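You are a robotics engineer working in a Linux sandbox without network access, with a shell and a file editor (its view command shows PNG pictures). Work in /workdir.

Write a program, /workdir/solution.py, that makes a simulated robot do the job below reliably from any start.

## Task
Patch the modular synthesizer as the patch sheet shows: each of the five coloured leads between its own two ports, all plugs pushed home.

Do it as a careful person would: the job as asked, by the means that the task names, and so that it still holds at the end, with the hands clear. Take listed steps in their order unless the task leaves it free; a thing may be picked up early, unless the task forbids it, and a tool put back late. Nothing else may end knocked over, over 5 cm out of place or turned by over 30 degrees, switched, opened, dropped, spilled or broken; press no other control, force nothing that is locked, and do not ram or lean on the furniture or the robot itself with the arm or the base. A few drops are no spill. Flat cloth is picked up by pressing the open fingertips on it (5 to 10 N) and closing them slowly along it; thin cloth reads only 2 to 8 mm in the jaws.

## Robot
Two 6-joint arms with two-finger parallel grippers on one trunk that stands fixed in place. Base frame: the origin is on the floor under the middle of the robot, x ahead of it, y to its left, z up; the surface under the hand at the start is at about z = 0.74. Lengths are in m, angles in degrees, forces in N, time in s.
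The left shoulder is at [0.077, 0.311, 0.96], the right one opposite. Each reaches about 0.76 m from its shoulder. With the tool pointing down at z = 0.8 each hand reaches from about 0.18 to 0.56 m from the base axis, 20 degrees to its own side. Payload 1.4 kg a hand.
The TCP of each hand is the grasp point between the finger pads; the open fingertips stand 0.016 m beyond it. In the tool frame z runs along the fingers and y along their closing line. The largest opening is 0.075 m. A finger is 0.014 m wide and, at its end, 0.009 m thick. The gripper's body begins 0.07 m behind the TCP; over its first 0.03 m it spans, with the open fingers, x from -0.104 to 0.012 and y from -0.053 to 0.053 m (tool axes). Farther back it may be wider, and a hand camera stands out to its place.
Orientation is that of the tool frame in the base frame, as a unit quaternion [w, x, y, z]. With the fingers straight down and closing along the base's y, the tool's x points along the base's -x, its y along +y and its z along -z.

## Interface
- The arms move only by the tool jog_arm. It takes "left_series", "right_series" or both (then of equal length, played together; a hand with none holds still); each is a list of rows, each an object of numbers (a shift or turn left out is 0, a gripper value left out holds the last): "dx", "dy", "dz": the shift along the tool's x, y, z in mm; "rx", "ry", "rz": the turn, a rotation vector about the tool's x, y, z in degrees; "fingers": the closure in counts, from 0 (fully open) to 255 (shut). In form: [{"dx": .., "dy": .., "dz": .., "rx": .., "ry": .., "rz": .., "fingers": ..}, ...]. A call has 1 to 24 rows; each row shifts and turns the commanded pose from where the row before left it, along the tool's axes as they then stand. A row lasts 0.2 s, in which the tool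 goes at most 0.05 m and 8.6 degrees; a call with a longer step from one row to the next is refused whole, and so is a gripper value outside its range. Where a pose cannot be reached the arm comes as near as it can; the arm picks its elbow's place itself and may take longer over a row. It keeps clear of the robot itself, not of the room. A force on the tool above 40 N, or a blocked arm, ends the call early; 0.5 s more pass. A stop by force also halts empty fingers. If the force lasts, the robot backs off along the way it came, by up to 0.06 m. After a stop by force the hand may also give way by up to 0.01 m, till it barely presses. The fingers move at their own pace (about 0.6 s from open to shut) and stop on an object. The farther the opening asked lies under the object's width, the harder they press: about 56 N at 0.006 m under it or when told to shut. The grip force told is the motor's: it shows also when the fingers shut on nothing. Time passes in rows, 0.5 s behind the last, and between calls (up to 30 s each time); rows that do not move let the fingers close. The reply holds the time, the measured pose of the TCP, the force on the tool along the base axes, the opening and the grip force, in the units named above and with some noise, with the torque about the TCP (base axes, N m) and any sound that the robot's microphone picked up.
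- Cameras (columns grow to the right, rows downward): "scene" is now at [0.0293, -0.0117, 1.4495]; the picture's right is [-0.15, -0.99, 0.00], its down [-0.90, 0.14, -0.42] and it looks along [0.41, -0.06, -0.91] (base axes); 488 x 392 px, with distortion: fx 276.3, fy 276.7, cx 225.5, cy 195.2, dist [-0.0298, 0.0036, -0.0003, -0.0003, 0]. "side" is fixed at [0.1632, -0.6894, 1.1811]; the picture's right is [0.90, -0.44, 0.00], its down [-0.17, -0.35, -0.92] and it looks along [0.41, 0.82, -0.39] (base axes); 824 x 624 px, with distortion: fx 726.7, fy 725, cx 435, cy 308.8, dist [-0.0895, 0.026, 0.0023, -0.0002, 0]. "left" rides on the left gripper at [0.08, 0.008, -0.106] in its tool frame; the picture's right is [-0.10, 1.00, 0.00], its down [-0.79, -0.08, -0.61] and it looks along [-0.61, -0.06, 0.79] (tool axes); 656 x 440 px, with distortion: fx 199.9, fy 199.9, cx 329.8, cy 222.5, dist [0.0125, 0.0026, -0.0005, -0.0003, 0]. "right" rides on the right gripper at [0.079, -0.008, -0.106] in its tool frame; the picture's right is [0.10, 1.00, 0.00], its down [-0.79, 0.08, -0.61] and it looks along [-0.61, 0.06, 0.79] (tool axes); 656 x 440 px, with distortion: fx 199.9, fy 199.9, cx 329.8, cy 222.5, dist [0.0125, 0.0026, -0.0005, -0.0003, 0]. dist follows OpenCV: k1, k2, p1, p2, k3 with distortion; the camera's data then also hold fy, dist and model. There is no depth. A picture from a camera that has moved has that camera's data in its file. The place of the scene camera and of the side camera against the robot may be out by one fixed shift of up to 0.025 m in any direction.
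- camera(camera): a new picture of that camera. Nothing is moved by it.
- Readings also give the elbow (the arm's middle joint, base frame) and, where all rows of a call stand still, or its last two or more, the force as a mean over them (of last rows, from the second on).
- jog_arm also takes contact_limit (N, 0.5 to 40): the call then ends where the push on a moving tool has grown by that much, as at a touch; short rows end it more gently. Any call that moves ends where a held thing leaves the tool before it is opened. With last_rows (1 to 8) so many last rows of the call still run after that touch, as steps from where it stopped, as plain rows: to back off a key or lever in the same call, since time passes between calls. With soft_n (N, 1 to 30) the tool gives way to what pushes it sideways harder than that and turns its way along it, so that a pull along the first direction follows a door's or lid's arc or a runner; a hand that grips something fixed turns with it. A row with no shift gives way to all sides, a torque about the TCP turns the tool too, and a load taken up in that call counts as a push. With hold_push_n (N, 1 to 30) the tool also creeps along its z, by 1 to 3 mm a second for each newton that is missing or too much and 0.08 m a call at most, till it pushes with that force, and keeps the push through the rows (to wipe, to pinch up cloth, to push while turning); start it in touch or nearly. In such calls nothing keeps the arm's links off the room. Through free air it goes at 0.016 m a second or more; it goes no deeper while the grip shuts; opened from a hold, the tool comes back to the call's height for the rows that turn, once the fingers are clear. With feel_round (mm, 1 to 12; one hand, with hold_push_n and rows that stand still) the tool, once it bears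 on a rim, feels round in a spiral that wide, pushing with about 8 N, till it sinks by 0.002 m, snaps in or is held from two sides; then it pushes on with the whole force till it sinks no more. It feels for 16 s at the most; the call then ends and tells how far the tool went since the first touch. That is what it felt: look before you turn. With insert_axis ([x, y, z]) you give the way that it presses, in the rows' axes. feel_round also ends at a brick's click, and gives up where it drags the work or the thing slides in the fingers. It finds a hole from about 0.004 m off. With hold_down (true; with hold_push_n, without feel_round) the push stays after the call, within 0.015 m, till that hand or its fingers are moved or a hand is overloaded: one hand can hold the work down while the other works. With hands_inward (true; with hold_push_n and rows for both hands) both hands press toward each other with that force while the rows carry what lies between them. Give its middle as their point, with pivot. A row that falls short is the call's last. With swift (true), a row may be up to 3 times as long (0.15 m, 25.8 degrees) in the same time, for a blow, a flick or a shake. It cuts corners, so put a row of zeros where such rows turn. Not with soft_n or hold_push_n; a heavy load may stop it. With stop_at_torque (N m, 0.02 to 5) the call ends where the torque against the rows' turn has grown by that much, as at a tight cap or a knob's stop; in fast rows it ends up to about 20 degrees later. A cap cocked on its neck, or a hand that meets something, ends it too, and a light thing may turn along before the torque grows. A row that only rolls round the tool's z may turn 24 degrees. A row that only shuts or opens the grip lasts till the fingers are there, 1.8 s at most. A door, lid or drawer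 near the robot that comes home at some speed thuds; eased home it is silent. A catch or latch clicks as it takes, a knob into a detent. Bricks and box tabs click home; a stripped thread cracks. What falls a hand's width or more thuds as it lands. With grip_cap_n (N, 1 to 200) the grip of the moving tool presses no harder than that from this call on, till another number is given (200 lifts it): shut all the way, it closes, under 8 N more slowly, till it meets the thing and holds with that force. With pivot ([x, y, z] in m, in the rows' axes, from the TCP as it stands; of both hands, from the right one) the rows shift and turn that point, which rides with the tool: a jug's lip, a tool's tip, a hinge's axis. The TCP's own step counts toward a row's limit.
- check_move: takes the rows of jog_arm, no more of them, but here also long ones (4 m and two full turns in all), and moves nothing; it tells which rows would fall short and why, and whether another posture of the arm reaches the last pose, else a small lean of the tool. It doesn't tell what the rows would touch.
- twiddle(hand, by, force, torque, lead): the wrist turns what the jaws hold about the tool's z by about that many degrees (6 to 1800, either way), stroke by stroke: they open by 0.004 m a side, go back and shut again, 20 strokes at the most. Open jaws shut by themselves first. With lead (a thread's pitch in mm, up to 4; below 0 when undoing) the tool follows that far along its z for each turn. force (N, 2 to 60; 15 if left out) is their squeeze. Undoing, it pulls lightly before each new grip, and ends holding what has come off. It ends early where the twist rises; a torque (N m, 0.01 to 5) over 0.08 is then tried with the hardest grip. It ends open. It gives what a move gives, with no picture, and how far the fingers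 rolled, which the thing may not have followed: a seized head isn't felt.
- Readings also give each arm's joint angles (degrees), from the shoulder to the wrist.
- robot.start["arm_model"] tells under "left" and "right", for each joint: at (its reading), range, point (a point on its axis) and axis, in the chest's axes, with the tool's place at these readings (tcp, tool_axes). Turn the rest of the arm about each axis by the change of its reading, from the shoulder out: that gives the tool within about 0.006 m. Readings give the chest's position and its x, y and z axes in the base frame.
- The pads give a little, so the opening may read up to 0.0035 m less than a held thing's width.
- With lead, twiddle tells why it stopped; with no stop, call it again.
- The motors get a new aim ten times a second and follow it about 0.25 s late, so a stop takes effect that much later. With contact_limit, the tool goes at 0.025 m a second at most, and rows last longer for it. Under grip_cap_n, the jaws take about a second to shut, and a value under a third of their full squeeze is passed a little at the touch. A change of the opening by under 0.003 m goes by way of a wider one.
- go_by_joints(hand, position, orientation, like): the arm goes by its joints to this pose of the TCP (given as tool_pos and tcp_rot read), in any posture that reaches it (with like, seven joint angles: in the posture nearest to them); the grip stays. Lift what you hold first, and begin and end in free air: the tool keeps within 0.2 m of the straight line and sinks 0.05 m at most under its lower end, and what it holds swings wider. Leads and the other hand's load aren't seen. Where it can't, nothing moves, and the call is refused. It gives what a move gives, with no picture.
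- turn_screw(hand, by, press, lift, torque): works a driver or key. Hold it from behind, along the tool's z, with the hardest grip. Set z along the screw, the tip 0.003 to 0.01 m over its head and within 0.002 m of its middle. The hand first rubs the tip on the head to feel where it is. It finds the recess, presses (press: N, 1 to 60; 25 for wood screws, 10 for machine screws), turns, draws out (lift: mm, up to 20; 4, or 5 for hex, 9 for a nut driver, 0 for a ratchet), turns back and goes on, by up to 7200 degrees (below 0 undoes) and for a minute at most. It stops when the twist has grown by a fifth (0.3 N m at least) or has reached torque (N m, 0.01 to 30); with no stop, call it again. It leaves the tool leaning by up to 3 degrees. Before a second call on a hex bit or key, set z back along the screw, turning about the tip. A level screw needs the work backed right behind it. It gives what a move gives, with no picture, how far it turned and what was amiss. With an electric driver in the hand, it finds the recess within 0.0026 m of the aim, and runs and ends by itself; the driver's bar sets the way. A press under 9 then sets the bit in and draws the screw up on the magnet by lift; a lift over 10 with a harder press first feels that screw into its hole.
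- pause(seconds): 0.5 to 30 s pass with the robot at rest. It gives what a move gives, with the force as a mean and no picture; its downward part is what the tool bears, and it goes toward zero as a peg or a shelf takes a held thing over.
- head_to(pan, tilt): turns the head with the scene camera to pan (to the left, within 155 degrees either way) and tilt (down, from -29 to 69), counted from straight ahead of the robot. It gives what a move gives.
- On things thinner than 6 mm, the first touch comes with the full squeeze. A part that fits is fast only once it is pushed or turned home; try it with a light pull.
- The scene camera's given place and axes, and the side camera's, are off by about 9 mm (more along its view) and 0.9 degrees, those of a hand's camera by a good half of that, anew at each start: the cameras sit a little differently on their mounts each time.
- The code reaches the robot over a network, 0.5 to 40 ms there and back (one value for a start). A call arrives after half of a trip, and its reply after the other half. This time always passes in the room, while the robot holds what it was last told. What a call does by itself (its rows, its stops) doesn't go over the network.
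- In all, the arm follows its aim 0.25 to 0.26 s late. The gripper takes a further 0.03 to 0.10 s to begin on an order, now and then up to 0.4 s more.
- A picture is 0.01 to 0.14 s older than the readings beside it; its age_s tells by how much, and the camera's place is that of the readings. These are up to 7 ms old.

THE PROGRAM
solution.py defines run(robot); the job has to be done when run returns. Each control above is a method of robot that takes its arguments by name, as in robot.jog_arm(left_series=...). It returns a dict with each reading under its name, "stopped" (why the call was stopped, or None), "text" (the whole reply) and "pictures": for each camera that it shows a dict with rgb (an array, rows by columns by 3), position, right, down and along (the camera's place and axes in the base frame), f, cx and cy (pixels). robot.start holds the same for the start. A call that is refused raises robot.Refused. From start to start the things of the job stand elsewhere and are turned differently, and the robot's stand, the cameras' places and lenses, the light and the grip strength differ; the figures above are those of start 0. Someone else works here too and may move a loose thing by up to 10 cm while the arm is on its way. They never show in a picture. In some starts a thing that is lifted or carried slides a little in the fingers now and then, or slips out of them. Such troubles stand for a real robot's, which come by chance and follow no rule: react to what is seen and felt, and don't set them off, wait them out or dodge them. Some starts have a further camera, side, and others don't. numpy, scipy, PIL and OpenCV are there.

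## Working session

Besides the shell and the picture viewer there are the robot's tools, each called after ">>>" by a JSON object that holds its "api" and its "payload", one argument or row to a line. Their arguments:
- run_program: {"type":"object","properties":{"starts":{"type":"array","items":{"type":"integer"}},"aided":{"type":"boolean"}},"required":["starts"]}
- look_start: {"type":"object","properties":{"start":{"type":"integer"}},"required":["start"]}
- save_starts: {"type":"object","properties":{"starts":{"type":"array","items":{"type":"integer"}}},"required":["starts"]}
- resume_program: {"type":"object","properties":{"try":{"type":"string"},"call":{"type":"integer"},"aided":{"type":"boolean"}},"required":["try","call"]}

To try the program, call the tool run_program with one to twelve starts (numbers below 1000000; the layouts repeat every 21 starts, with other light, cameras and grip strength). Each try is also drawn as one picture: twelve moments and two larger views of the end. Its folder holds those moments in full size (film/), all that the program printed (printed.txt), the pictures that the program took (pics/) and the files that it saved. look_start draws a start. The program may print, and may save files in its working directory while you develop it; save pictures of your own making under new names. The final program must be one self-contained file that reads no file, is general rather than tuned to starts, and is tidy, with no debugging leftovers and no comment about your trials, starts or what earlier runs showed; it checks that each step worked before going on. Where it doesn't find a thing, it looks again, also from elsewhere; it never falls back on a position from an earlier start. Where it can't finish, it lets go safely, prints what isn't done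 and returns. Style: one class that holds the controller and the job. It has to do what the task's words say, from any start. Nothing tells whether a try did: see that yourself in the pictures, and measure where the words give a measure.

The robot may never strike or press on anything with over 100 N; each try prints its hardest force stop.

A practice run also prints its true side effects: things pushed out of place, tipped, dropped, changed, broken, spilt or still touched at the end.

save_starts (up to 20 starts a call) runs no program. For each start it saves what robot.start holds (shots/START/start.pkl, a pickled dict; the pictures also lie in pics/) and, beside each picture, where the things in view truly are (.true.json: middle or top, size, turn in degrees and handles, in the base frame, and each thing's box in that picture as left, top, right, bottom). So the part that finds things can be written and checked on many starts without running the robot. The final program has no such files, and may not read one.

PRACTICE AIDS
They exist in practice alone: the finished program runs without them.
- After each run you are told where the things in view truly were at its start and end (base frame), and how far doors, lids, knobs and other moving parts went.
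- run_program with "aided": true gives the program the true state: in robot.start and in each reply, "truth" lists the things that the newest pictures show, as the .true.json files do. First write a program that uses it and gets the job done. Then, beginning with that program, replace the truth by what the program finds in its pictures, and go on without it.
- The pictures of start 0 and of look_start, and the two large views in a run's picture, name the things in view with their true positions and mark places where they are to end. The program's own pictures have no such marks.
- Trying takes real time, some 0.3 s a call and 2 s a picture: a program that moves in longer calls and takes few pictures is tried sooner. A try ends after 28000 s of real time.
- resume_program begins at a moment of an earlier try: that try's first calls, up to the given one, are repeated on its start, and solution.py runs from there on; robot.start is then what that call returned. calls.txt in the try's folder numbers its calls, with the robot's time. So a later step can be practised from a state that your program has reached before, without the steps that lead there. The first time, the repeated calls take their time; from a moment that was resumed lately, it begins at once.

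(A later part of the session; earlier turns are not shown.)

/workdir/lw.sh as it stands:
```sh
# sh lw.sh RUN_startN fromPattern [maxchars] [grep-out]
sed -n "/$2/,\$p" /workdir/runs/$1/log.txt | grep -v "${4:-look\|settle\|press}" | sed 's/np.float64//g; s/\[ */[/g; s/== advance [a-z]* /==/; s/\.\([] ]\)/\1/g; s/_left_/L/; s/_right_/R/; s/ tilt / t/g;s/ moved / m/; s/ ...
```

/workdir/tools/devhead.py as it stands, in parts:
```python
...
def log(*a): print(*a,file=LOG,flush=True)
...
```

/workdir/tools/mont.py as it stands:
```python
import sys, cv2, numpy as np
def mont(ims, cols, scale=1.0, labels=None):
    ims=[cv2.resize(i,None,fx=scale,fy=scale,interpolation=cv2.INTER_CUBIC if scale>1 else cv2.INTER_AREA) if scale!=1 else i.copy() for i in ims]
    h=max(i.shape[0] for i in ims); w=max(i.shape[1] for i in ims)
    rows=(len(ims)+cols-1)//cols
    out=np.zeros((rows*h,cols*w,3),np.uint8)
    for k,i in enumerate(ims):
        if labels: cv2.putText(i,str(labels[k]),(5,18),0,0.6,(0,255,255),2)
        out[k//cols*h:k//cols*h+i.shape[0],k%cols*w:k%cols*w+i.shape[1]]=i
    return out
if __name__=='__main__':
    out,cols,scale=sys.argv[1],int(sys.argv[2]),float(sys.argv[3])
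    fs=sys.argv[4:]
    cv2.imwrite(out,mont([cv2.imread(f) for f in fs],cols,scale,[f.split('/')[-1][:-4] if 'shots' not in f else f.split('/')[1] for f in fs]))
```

>>> {"api": "run_program", "payload": {
  "starts": [43,50,54,58,63,69,70,72,73,74,76,80],
  "aided": true
}}

```text
start 43: the program ran to its end; ended at 826 s after 552 calls; force stops 0; side effects: none; picture: runs/036_start43/film.png
truly, at the start (base frame, m): red synth lead middle [0.304, -0.059, 0.743]; red plug middle [0.4, -0.043, 0.746], turned -93.0 degrees; red plug middle [0.398, -0.085, 0.746], turned -93.0 degrees; yellow synth lead middle [0.39, 0.304, 0.743]; yellow plug middle [0.488, 0.304, 0.746], turned -103.0 degrees; yellow plug middle [0.479, 0.263, 0.746], turned -103.0 degrees; green synth lead middle [0.453, -0.21, 0.743]; green plug middle [0.551, -0.203, 0.746], turned -98.0 degrees; green plug middle [0.545, -0.245, 0.746], turned -98.0 degrees; blue synth lead middle [0.302, 0.119, 0.743]; blue plug middle [0.395, 0.149, 0.746], turned -84.0 degrees; blue plug middle [0.399, 0.108, 0.746], turned -84.0 degrees; white synth lead middle [0.279, 0.039, 0.743]; white plug middle [0.371, 0.073, 0.746], turned -82.0 degrees; white plug middle [0.377, 0.031, 0.746], turned -82.0 degrees; brown mailer left front ear middle [0.304, -0.418, 0.741], turned to -0.0 degrees (shut 90.0, open 0.0)
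truly, at the end (base frame, m): red synth lead middle [0.573, 0.157, 0.822]; red plug middle [0.538, 0.192, 0.802], turned 148.0 degrees; red plug middle [0.542, 0.144, 0.802], turned 120.0 degrees; yellow synth lead middle [0.521, 0.073, 0.828]; yellow plug middle [0.498, 0.141, 0.802], turned 56.0 degrees; yellow plug middle [0.504, 0.045, 0.802], turned 30.0 degrees; green synth lead middle [0.59, 0.072, 0.823]; green plug middle [0.545, 0.096, 0.802], turned 150.0 degrees; green plug middle [0.548, 0.048, 0.802], turned 77.0 degrees; blue synth lead middle [0.529, -0.07, 0.831]; blue plug middle [0.508, -0.003, 0.802], turned 78.0 degrees; blue plug middle [0.514, -0.099, 0.802], turned 33.0 degrees; white synth lead middle [0.53, -0.106, 0.817]; white plug middle [0.511, -0.051, 0.802], turned 54.0 degrees; white plug middle [0.558, -0.096, 0.802], turned 31.0 degrees; short block middle [0.385, 0.368, 0.767], turned -86.0 degrees
truly, parts that move: brown mailer left front ear turns from 90 (shut) to 0 (open) degrees: -0 at the start, -0 to -0 on the way, -0 at the end; brown mailer left inner wall turns from 90 (shut) to 0 (open) degrees: -0 at the start, -0 to -0 on the way, -0 at the end
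Setback: something lies under the fingers beside the yellow plug.
All five leads are patched.
10 825.5

start 50: the program ran to its end; ended at 743 s after 463 calls; force stops 0; side effects: ms blue lead a is still touched; ms blue lead b is still touched; picture: runs/036_start50/film.png
truly, at the start (base frame, m): red synth lead middle [0.318, -0.165, 0.744]; red plug middle [0.408, -0.123, 0.746], turned -76.0 degrees; red plug middle [0.412, -0.158, 0.746], turned -72.0 degrees; yellow synth lead middle [0.303, 0.088, 0.744]; yellow plug middle [0.386, 0.127, 0.746], turned -77.0 degrees; yellow plug middle [0.398, 0.113, 0.746], turned -67.0 degrees; green synth lead middle [0.325, -0.211, 0.744]; green plug middle [0.423, -0.219, 0.746], turned -104.0 degrees; green plug middle [0.409, -0.258, 0.746], turned -108.0 degrees; blue synth lead middle [0.315, 0.036, 0.744]; blue plug middle [0.406, 0.034, 0.746], turned -105.0 degrees; blue plug middle [0.413, 0.009, 0.746], turned -97.0 degrees; white synth lead middle [0.295, -0.064, 0.743]; white plug middle [0.391, -0.047, 0.746], turned -92.0 degrees; white plug middle [0.389, -0.089, 0.746], turned -92.0 degrees; short block middle [0.385, 0.268, 0.767], turned -86.0 degrees
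truly, at the end (base frame, m): red synth lead middle [0.575, 0.044, 0.823]; red plug middle [0.542, 0.029, 0.802], turned 108.0 degrees; yellow synth lead middle [0.512, -0.01, 0.892]; yellow plug middle [0.503, -0.07, 0.802], turned 167.0 degrees; green synth lead middle [0.589, -0.046, 0.827]; green plug middle [0.545, -0.019, 0.802], turned 12.0 degrees; green plug middle [0.547, -0.067, 0.802], turned -59.0 degrees; blue synth lead middle [0.506, -0.223, 0.873]; blue plug middle [0.506, -0.118, 0.802], turned 74.0 degrees; blue plug middle [0.482, -0.314, 0.884], turned 46.0 degrees; white synth lead middle [0.563, -0.196, 0.824]; white plug middle [0.508, -0.165, 0.802], turned 146.0 degrees; white plug middle [0.554, -0.211, 0.802], turned 101.0 degrees; modular synthesizer middle [0.555, -0.067, 0.766], turned -87.0 degrees; brown mailer left inner wall middle [0.385, -0.439, 0.741], turned to -0.0 degrees (shut 90.0, open 0.0); brown mailer left wall top middle [0.385, -0.472, 0.741], turned to -0.0 degrees (shut 90.0, open 0.0)
truly, parts that move: brown mailer left inner wall turns from 90 (shut) to 0 (open) degrees: -0 at the start, -0 to -0 on the way, -0 at the end; brown mailer left wall top turns from 90 (shut) to 0 (open) degrees: -0 at the start, -0 to -0 on the way, -0 at the end
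8 742.6

start 54: the program ran to its end; ended at 576 s after 359 calls; force stops 0; side effects: ms white lead b is still touched; ms white lead is still touched; picture: runs/036_start54/film.png
truly, at the start (base frame, m): red synth lead middle [0.318, -0.114, 0.744]; red plug middle [0.411, -0.093, 0.746], turned -88.0 degrees; red plug middle [0.413, -0.135, 0.746], turned -88.0 degrees; yellow synth lead middle [0.384, 0.201, 0.743]; yellow plug middle [0.468, 0.251, 0.746], turned -72.0 degrees; yellow plug middle [0.481, 0.211, 0.746], turned -72.0 degrees; green synth lead middle [0.226, -0.086, 0.742]; green plug middle [0.318, -0.054, 0.746], turned -83.0 degrees; green plug middle [0.323, -0.096, 0.746], turned -83.0 degrees; blue synth lead middle [0.306, 0.099, 0.743]; blue plug middle [0.402, 0.115, 0.746], turned -93.0 degrees; blue plug middle [0.4, 0.073, 0.746], turned -93.0 degrees; white synth lead middle [0.301, -0.027, 0.743]; white plug middle [0.391, 0.008, 0.746], turned -79.0 degrees; white plug middle [0.399, -0.033, 0.746], turned -79.0 degrees; low block middle [0.305, 0.318, 0.755], turned -94.0 degrees
truly, at the end (base frame, m): red synth lead middle [0.571, 0.076, 0.82]; red plug middle [0.535, 0.109, 0.802], turned 144.0 degrees; red plug middle [0.535, 0.061, 0.802], turned 101.0 degrees; yellow synth lead middle [0.523, 0.015, 0.885]; yellow plug middle [0.491, -0.035, 0.802], turned 29.0 degrees; yellow plug middle [0.491, 0.061, 0.802], turned 59.0 degrees; green synth lead middle [0.573, -0.018, 0.822]; green plug middle [0.535, 0.013, 0.802], turned 142.0 degrees; green plug middle [0.535, -0.035, 0.802], turned 103.0 degrees; blue synth lead middle [0.306, 0.099, 0.743]; blue plug middle [0.402, 0.115,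 0.746], turned -93.0 degrees; blue plug middle [0.4, 0.073, 0.746], turned -93.0 degrees; white synth lead middle [0.542, -0.167, 0.823]; white plug middle [0.492, -0.131, 0.802], turned 146.0 degrees; white plug middle [0.536, -0.179, 0.802], turned 120.0 degrees; modular synthesizer middle [0.543, -0.035, 0.766], turned -90.0 degrees
truly, parts that move: brown mailer left inner wall turns from 90 (shut) to 0 (open) degrees: -0 at the start, -0 to -0 on the way, -0 at the end
7 576.3

start 58: the program ran to its end; ended at 712 s after 458 calls; force stops 0; side effects: none; picture: runs/036_start58/film.png
truly, at the start (base frame, m): red synth lead middle [0.32, -0.117, 0.743]; red plug middle [0.408, -0.077, 0.746], turned -78.0 degrees; red plug middle [0.417, -0.118, 0.746], turned -78.0 degrees; yellow synth lead middle [0.301, 0.229, 0.743]; yellow plug middle [0.398, 0.216, 0.746], turned -110.0 degrees; yellow plug middle [0.384, 0.176, 0.746], turned -110.0 degrees; green synth lead middle [0.425, -0.264, 0.743]; green plug middle [0.515, -0.224, 0.746], turned -79.0 degrees; green plug middle [0.523, -0.265, 0.746], turned -79.0 degrees; blue synth lead middle [0.306, 0.053, 0.744]; blue plug middle [0.385, 0.108, 0.746], turned -66.0 degrees; blue plug middle [0.397, 0.087, 0.746], turned -60.0 degrees; white synth lead middle [0.293, 0.012, 0.744]; white plug middle [0.388, 0.005, 0.746], turned -108.0 degrees; white plug middle [0.381, -0.035, 0.746], turned -107.0 degrees; low block middle [0.305, 0.318, 0.755], turned -94.0 degrees
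truly, at the end (base frame, m): red synth lead middle [0.577, 0.113, 0.822]; red plug middle [0.537, 0.142, 0.802], turned 145.0 degrees; red plug middle [0.539, 0.094, 0.802], turned 98.0 degrees; yellow synth lead middle [0.529, 0.048, 0.885]; yellow plug middle [0.5, -0.004, 0.801], turned 30.0 degrees; yellow plug middle [0.495, 0.092, 0.802], turned 57.0 degrees; green synth lead middle [0.588, 0.024, 0.874]; green plug middle [0.544, -0.002, 0.802], turned 120.0 degrees; green plug middle [0.541, 0.046, 0.802], turned 149.0 degrees; blue synth lead middle [0.531, -0.094, 0.889]; blue plug middle [0.506, -0.148, 0.803], turned 30.0 degrees; blue plug middle [0.502, -0.052, 0.802], turned 78.0 degrees; white synth lead middle [0.558, -0.133, 0.824]; white plug middle [0.504, -0.1, 0.802], turned 144.0 degrees; white plug middle [0.55, -0.146, 0.802], turned 120.0 degrees; short block middle [0.385, 0.318, 0.767], turned -86.0 degrees
truly, parts that move: brown mailer left inner wall turns from 90 (shut) to 0 (open) degrees: -0 at the start, -0 to -0 on the way, -0 at the end
Setback: something lies under the fingers beside the blue plug.
All five leads are patched.
10 711.7

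start 63: the program ran to its end; ended at 602 s after 369 calls; force stops 0; side effects: ms white lead b is still touched; ms white lead is still touched; picture: runs/036_start63/film.png
truly, at the start (base frame, m): red synth lead middle [0.291, -0.078, 0.744]; red plug middle [0.389, -0.08, 0.746], turned -101.0 degrees; red plug middle [0.374, -0.133, 0.746], turned -112.0 degrees; yellow synth lead middle [0.287, 0.204, 0.743]; yellow plug middle [0.384, 0.219, 0.746], turned -94.0 degrees; yellow plug middle [0.381, 0.177, 0.746], turned -94.0 degrees; green synth lead middle [0.431, -0.277, 0.743]; green plug middle [0.517, -0.23, 0.746], turned -74.0 degrees; green plug middle [0.529, -0.27, 0.746], turned -74.0 degrees; blue synth lead middle [0.294, 0.107, 0.743]; blue plug middle [0.391, 0.108, 0.746], turned -101.0 degrees; blue plug middle [0.383, 0.067, 0.746], turned -101.0 degrees; white synth lead middle [0.316, -0.049, 0.743]; white plug middle [0.39, 0.016, 0.746], turned -62.0 degrees; white plug middle [0.411, -0.021, 0.746], turned -61.0 degrees; low block middle [0.305, 0.318, 0.755], turned -94.0 degrees
truly, at the end (base frame, m): red synth lead middle [0.583, 0.134, 0.824]; red plug middle [0.548, 0.166, 0.802], turned 146.0 degrees; red plug middle [0.547, 0.118, 0.802], turned 105.0 degrees; yellow synth lead middle [0.532, 0.073, 0.886]; yellow plug middle [0.501, 0.023, 0.802], turned 31.0 degrees; yellow plug middle [0.503, 0.119, 0.802], turned 59.0 degrees; green synth lead middle [0.588, 0.049, 0.878]; green plug middle [0.545, 0.022, 0.802], turned 120.0 degrees; green plug middle [0.546, 0.071, 0.802], turned 147.0 degrees; blue synth lead middle [0.294, 0.107, 0.743]; blue plug middle [0.391, 0.108, 0.746], turned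 -101.0 degrees; blue plug middle [0.383, 0.067, 0.746], turned -101.0 degrees; white synth lead middle [0.55, -0.104, 0.829]; white plug middle [0.498, -0.073, 0.802], turned 150.0 degrees; white plug middle [0.539, -0.12, 0.815], turned 122.0 degrees; modular synthesizer middle [0.553, 0.022, 0.766], turned -91.0 degrees
truly, parts that move: brown mailer left inner wall turns from 90 (shut) to 0 (open) degrees: -0 at the start, -0 to -0 on the way, -0 at the end
7 602.5

start 69: the program ran to its end; ended at 608 s after 371 calls; force stops 0; side effects: ms white lead a is still touched; ms white lead b is still touched; picture: runs/036_start69/film.png
truly, at the start (base frame, m): red synth lead middle [0.28, -0.151, 0.743]; red plug middle [0.375, -0.129, 0.746], turned -90.0 degrees; red plug middle [0.375, -0.171, 0.746], turned -90.0 degrees; yellow synth lead middle [0.277, 0.139, 0.743]; yellow plug middle [0.377, 0.163, 0.746], turned -83.0 degrees; yellow plug middle [0.368, 0.115, 0.746], turned -90.0 degrees; green synth lead middle [0.3, -0.234, 0.743]; green plug middle [0.397, -0.224, 0.746], turned -97.0 degrees; green plug middle [0.392, -0.266, 0.746], turned -97.0 degrees; blue synth lead middle [0.32, 0.053, 0.743]; blue plug middle [0.417, 0.048, 0.746], turned -103.0 degrees; blue plug middle [0.41, 0.013, 0.746], turned -103.0 degrees; white synth lead middle [0.323, -0.033, 0.743]; white plug middle [0.421, -0.042, 0.746], turned -108.0 degrees; white plug middle [0.408, -0.082, 0.746], turned -108.0 degrees; low block middle [0.305, 0.268, 0.755], turned -94.0 degrees
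truly, at the end (base frame, m): red synth lead middle [0.579, 0.065, 0.822]; red plug middle [0.54, 0.096, 0.802], turned 148.0 degrees; red plug middle [0.539, 0.047, 0.802], turned 87.0 degrees; yellow synth lead middle [0.514, -0.021, 0.828]; yellow plug middle [0.495, 0.048, 0.802], turned 57.0 degrees; yellow plug middle [0.493, -0.048, 0.802], turned 31.0 degrees; green synth lead middle [0.576, -0.032, 0.822]; green plug middle [0.538, 0.0, 0.801], turned 144.0 degrees; green plug middle [0.537, -0.048, 0.801], turned 106.0 degrees; blue synth lead middle [0.32, 0.053, 0.743]; blue plug middle [0.417, 0.048, 0.746], turned -103.0 degrees; blue plug middle [0.41, 0.013, 0.746], turned -103.0 degrees; white synth lead middle [0.487, -0.247, 0.877]; white plug middle [0.491, -0.143, 0.802], turned 143.0 degrees; white plug middle [0.464, -0.34, 0.885], turned 118.0 degrees; modular synthesizer middle [0.545, -0.049, 0.766], turned -91.0 degrees
truly, parts that move: brown mailer left inner wall turns from 90 (shut) to 0 (open) degrees: -0 at the start, -0 to -0 on the way, -0 at the end
6 608.1

start 70: the program ran to its end; ended at 625 s after 393 calls; force stops 0; side effects: ms white lead a is still touched; picture: runs/036_start70/film.png
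truly, at the start (base frame, m): red synth lead middle [0.277, -0.156, 0.743]; red plug middle [0.372, -0.132, 0.746], turned -89.0 degrees; red plug middle [0.373, -0.174, 0.746], turned -89.0 degrees; yellow synth lead middle [0.46, 0.159, 0.743]; yellow plug middle [0.555, 0.181, 0.746], turned -90.0 degrees; yellow plug middle [0.555, 0.139, 0.746], turned -90.0 degrees; green synth lead middle [0.349, -0.338, 0.743]; green plug middle [0.419, -0.27, 0.746], turned -58.0 degrees; green plug middle [0.441, -0.306, 0.746], turned -58.0 degrees; blue synth lead middle [0.301, 0.003, 0.743]; blue plug middle [0.387, 0.051, 0.746], turned -73.0 degrees; blue plug middle [0.399, 0.01, 0.746], turned -73.0 degrees; white synth lead middle [0.28, -0.069, 0.743]; white plug middle [0.374, -0.04, 0.746], turned -85.0 degrees; white plug middle [0.378, -0.082, 0.746], turned -85.0 degrees; low block middle [0.305, 0.345, 0.755], turned -86.0 degrees
truly, at the end (base frame, m): red synth lead middle [0.594, 0.03, 0.822]; red plug middle [0.556, 0.059, 0.802], turned 149.0 degrees; red plug middle [0.554, 0.011, 0.802], turned 99.0 degrees; yellow synth lead middle [0.515, -0.023, 0.891]; yellow plug middle [0.511, 0.013, 0.802], turned -29.0 degrees; yellow plug middle [0.507, -0.083, 0.802], turned 123.0 degrees; green synth lead middle [0.593, -0.06, 0.88]; green plug middle [0.551, -0.085, 0.802], turned 119.0 degrees; green plug middle [0.553, -0.037, 0.802], turned 149.0 degrees; blue synth lead middle [0.301, 0.003, 0.743]; blue plug middle [0.399, 0.01, 0.746], turned -73.0 degrees; white synth lead middle [0.552, -0.186, 0.896]; white plug middle [0.549, -0.224, 0.817], turned 87.0 degrees; white plug middle [0.504, -0.179, 0.802], turned 150.0 degrees; modular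 synthesizer middle [0.559, -0.085, 0.766], turned -92.0 degrees; brown mailer left inner wall middle [0.385, -0.439, 0.741], turned to -0.0 degrees (shut 90.0, open 0.0)
truly, parts that move: brown mailer left inner wall turns from 90 (shut) to 0 (open) degrees: -0 at the start, -0 to -0 on the way, -0 at the end
Setback: the yellow plug is no longer where it lay.
7 625.0

start 72: the program ran to its end; ended at 790 s after 496 calls; force stops 0; side effects: ms blue lead a is still touched; ms blue lead b is still touched; ms blue lead is still touched; picture: runs/036_start72/film.png
truly, at the start (base frame, m): red synth lead middle [0.279, -0.087, 0.743]; red plug middle [0.374, -0.065, 0.746], turned -89.0 degrees; red plug middle [0.375, -0.107, 0.746], turned -89.0 degrees; yellow synth lead middle [0.424, 0.25, 0.743]; yellow plug middle [0.521, 0.245, 0.746], turned -105.0 degrees; yellow plug middle [0.51, 0.204, 0.746], turned -105.0 degrees; green synth lead middle [0.35, -0.226, 0.743]; green plug middle [0.448, -0.226, 0.746], turned -102.0 degrees; green plug middle [0.439, -0.267, 0.746], turned -102.0 degrees; blue synth lead middle [0.271, 0.039, 0.743]; blue plug middle [0.357, 0.086, 0.746], turned -74.0 degrees; blue plug middle [0.369, 0.045, 0.746], turned -74.0 degrees; white synth lead middle [0.35, 0.009, 0.743]; white plug middle [0.447, 0.035, 0.746], turned -97.0 degrees; white plug middle [0.442, -0.007, 0.746], turned -97.0 degrees; low block middle [0.305, 0.318, 0.755], turned -94.0 degrees
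truly, at the end (base frame, m): red synth lead middle [0.597, 0.073, 0.822]; red plug middle [0.56, 0.104, 0.802], turned 145.0 degrees; red plug middle [0.56, 0.056, 0.802], turned 105.0 degrees; yellow synth lead middle [0.546, 0.011, 0.888]; yellow plug middle [0.517, -0.04, 0.803], turned 30.0 degrees; yellow plug middle [0.516, 0.056, 0.802], turned 90.0 degrees; green synth lead middle [0.6, -0.021, 0.822]; green plug middle [0.56, 0.008, 0.802], turned 147.0 degrees; green plug middle [0.561, -0.04, 0.801], turned 102.0 degrees; blue synth lead middle [0.514, -0.194, 0.871]; blue plug middle [0.517, -0.088, 0.802], turned 65.0 degrees; blue plug middle [0.499, -0.286, 0.883], turned 53.0 degrees; white synth lead middle [0.565, -0.172, 0.829]; white plug middle [0.517, -0.136, 0.802], turned 74.0 degrees; white plug middle [0.561, -0.184, 0.802], turned 49.0 degrees; modular synthesizer middle [0.569, -0.04, 0.766], turned -90.0 degrees
truly, parts that move: brown mailer left inner wall turns from 90 (shut) to 0 (open) degrees: -0 at the start, -0 to -0 on the way, -0 at the end
Setback: no yellow plug is to be seen within reach.
Setback: the left hand missed the plug.
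8 789.8

start 73: the program ran to its end; ended at 719 s after 457 calls; force stops 0; side effects: none; picture: runs/036_start73/film.png
truly, at the start (base frame, m): red synth lead middle [0.291, -0.18, 0.743]; red plug middle [0.381, -0.141, 0.746], turned -79.0 degrees; red plug middle [0.388, -0.183, 0.746], turned -79.0 degrees; yellow synth lead middle [0.278, 0.164, 0.743]; yellow plug middle [0.375, 0.15, 0.746], turned -111.0 degrees; yellow plug middle [0.36, 0.111, 0.746], turned -111.0 degrees; green synth lead middle [0.381, -0.341, 0.743]; green plug middle [0.46, -0.282, 0.746], turned -65.0 degrees; green plug middle [0.477, -0.321, 0.746], turned -65.0 degrees; blue synth lead middle [0.287, 0.037, 0.743]; blue plug middle [0.384, 0.04, 0.746], turned -100.0 degrees; blue plug middle [0.377, -0.001, 0.746], turned -100.0 degrees; white synth lead middle [0.288, -0.051, 0.743]; white plug middle [0.385, -0.038, 0.746], turned -95.0 degrees; white plug middle [0.382, -0.08, 0.746], turned -95.0 degrees; low block middle [0.305, 0.268, 0.755], turned -94.0 degrees
truly, at the end (base frame, m): red synth lead middle [0.572, 0.047, 0.822]; red plug middle [0.535, 0.078, 0.802], turned 148.0 degrees; red plug middle [0.535, 0.03, 0.802], turned 107.0 degrees; yellow synth lead middle [0.518, -0.043, 0.841]; yellow plug middle [0.491, 0.03, 0.802], turned 70.0 degrees; yellow plug middle [0.491, -0.066, 0.802], turned 31.0 degrees; green synth lead middle [0.578, -0.041, 0.877]; green plug middle [0.535, -0.066, 0.802], turned 120.0 degrees; green plug middle [0.535, -0.018, 0.802], turned 147.0 degrees; blue synth lead middle [0.507, -0.178, 0.833]; blue plug middle [0.491, -0.114, 0.802], turned 75.0 degrees; blue plug middle [0.49, -0.21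, 0.802], turned 31.0 degrees; white synth lead middle [0.552, -0.168, 0.878]; white plug middle [0.535, -0.21, 0.802], turned 120.0 degrees; white plug middle [0.491, -0.162, 0.802], turned 149.0 degrees; short block middle [0.385, 0.268, 0.767], turned -86.0 degrees
truly, parts that move: brown mailer left inner wall turns from 90 (shut) to 0 (open) degrees: -0 at the start, -0 to -0 on the way, -0 at the end
All five leads are patched.
10 719.0

start 74: the program ran to its end; ended at 622 s after 378 calls; force stops 0; side effects: ms white lead b is still touched; picture: runs/036_start74/film.png
truly, at the start (base frame, m): red synth lead middle [0.308, -0.137, 0.744]; red plug middle [0.384, -0.076, 0.746], turned -62.0 degrees; red plug middle [0.401, -0.108, 0.746], turned -63.0 degrees; yellow synth lead middle [0.413, 0.174, 0.743]; yellow plug middle [0.488, 0.236, 0.746], turned -62.0 degrees; yellow plug middle [0.507, 0.199, 0.746], turned -62.0 degrees; green synth lead middle [0.324, -0.203, 0.743]; green plug middle [0.422, -0.197, 0.746], turned -98.0 degrees; green plug middle [0.416, -0.237, 0.746], turned -99.0 degrees; blue synth lead middle [0.32, 0.096, 0.743]; blue plug middle [0.413, 0.124, 0.746], turned -86.0 degrees; blue plug middle [0.416, 0.082, 0.746], turned -86.0 degrees; white synth lead middle [0.294, -0.019, 0.743]; white plug middle [0.38, 0.029, 0.746], turned -73.0 degrees; white plug middle [0.392, -0.011, 0.746], turned -73.0 degrees; low block middle [0.305, 0.395, 0.755], turned -86.0 degrees
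truly, at the end (base frame, m): red synth lead middle [0.577, 0.068, 0.882]; red plug middle [0.538, 0.043, 0.802], turned 102.0 degrees; red plug middle [0.537, 0.091, 0.802], turned 147.0 degrees; yellow synth lead middle [0.529, -0.004, 0.883]; yellow plug middle [0.495, -0.053, 0.802], turned 33.0 degrees; yellow plug middle [0.494, 0.042, 0.802], turned 58.0 degrees; green synth lead middle [0.578, -0.035, 0.822]; green plug middle [0.538, -0.005, 0.802], turned 146.0 degrees; green plug middle [0.539, -0.053, 0.802], turned 105.0 degrees; blue synth lead middle [0.32, 0.096, 0.743]; blue plug middle [0.413, 0.124, 0.746], turned -86.0 degrees; blue plug middle [0.416, 0.082, 0.746], turned -86.0 degrees; white synth lead middle [0.546, -0.183, 0.828]; white plug middle [0.495, -0.15, 0.802], turned 72.0 degrees; white plug middle [0.539, -0.197, 0.808], turned 33.0 degrees; modular synthesizer middle [0.547, -0.053, 0.766], turned -89.0 degrees
truly, parts that move: brown mailer left inner wall turns from 90 (shut) to 0 (open) degrees: -0 at the start, -0 to -0 on the way, -0 at the end
7 622.1

start 76: the program ran to its end; ended at 728 s after 480 calls; force stops 0; side effects: ms blue lead a is still touched; ms blue lead b is still touched; picture: runs/036_start76/film.png
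truly, at the start (base frame, m): red synth lead middle [0.334, -0.188, 0.743]; red plug middle [0.428, -0.163, 0.746], turned -88.0 degrees; red plug middle [0.43, -0.205, 0.746], turned -88.0 degrees; yellow synth lead middle [0.438, 0.114, 0.743]; yellow plug middle [0.532, 0.139, 0.746], turned -88.0 degrees; yellow plug middle [0.534, 0.097, 0.746], turned -88.0 degrees; green synth lead middle [0.314, -0.285, 0.743]; green plug middle [0.411, -0.27, 0.746], turned -94.0 degrees; green plug middle [0.409, -0.312, 0.746], turned -94.0 degrees; blue synth lead middle [0.3, -0.046, 0.743]; blue plug middle [0.392, -0.012, 0.746], turned -82.0 degrees; blue plug middle [0.398, -0.053, 0.746], turned -82.0 degrees; white synth lead middle [0.323, -0.112, 0.743]; white plug middle [0.418, -0.086, 0.746], turned -87.0 degrees; white plug middle [0.42, -0.128, 0.746], turned -87.0 degrees; low block middle [0.305, 0.295, 0.755], turned -86.0 degrees
truly, at the end (base frame, m): red synth lead middle [0.587, 0.001, 0.878]; red plug middle [0.547, -0.026, 0.802], turned 120.0 degrees; red plug middle [0.544, 0.022, 0.802], turned 150.0 degrees; yellow synth lead middle [0.536, -0.074, 0.886]; yellow plug middle [0.507, -0.125, 0.802], turned 30.0 degrees; green synth lead middle [0.585, -0.107, 0.823]; green plug middle [0.549, -0.074, 0.802], turned 144.0 degrees; green plug middle [0.551, -0.122, 0.802], turned 118.0 degrees; blue synth lead middle [0.51, -0.276, 0.878]; blue plug middle [0.51, -0.172, 0.802], turned 147.0 degrees; blue plug middle [0.486, -0.37, 0.886], turned 107.0 degrees; white synth lead middle [0.566, -0.256, 0.824]; white plug middle [0.512, -0.22, 0.802], turned 144.0 degrees; white plug middle [0.559, -0.266, 0.802], turned 99.0 degrees; modular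 synthesizer middle [0.559, -0.122, 0.766], turned -87.0 degrees; brown mailer left inner wall middle [0.385, -0.489, 0.741], turned to -0.0 degrees (shut 90.0, open 0.0)
truly, parts that move: brown mailer left inner wall turns from 90 (shut) to 0 (open) degrees: -0 at the start, -0 to -0 on the way, -0 at the end
Setback: the white plug came out of AMPLIFIER LEVEL.
Setback: the white plug came out of AMPLIFIER LEVEL.
Setback: the white plug came out of AMPLIFIER LEVEL.
8 728.1

start 80: the program ran to its end; ended at 882 s after 590 calls; force stops 0; side effects: ms blue lead a is still touched; ms blue lead is still touched; picture: runs/036_start80/film.png
truly, at the start (base frame, m): red synth lead middle [0.304, -0.127, 0.743]; red plug middle [0.384, -0.071, 0.746], turned -68.0 degrees; red plug middle [0.4, -0.11, 0.746], turned -68.0 degrees; yellow synth lead middle [0.447, 0.268, 0.743]; yellow plug middle [0.545, 0.247, 0.746], turned -126.0 degrees; yellow plug middle [0.521, 0.213, 0.746], turned -126.0 degrees; green synth lead middle [0.388, -0.223, 0.743]; green plug middle [0.483, -0.247, 0.746], turned -117.0 degrees; green plug middle [0.464, -0.284, 0.746], turned -117.0 degrees; blue synth lead middle [0.296, 0.074, 0.744]; blue plug middle [0.396, 0.093, 0.746], turned -89.0 degrees; blue plug middle [0.387, 0.043, 0.746], turned -96.0 degrees; white synth lead middle [0.278, 0.041, 0.743]; white plug middle [0.363, 0.017, 0.746], turned -124.0 degrees; white plug middle [0.366, -0.013, 0.746], turned -112.0 degrees; low block middle [0.305, 0.318, 0.755], turned -94.0 degrees
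truly, at the end (base frame, m): red synth lead middle [0.579, 0.106, 0.821]; red plug middle [0.541, 0.138, 0.802], turned 147.0 degrees; red plug middle [0.541, 0.09, 0.802], turned 106.0 degrees; yellow synth lead middle [0.532, 0.052, 0.882]; yellow plug middle [0.498, -0.007, 0.802], turned 31.0 degrees; yellow plug middle [0.497, 0.089, 0.802], turned 62.0 degrees; green synth lead middle [0.581, 0.012, 0.822]; green plug middle [0.542, 0.042, 0.802], turned 145.0 degrees; green plug middle [0.542, -0.006, 0.802], turned 101.0 degrees; blue synth lead middle [0.514, -0.117, 0.84]; blue plug middle [0.499, -0.151, 0.802], turned -73.0 degrees; blue plug middle [0.499, -0.055, 0.802], turned -31.0 degrees; white synth lead middle [0.557, -0.123, 0.824]; white plug middle [0.499, -0.103, 0.802], turned 144.0 degrees; white plug middle [0.543, -0.151, 0.802], turned 108.0 degrees; modular synthesizer middle [0.55, -0.006, 0.766], turned -90.0 degrees
truly, parts that move: brown mailer left inner wall turns from 90 (shut) to 0 (open) degrees: -0 at the start, -0 to -0 on the way, -0 at the end
Setback: the dangling blue plug was not found at rest.
9 881.8
```

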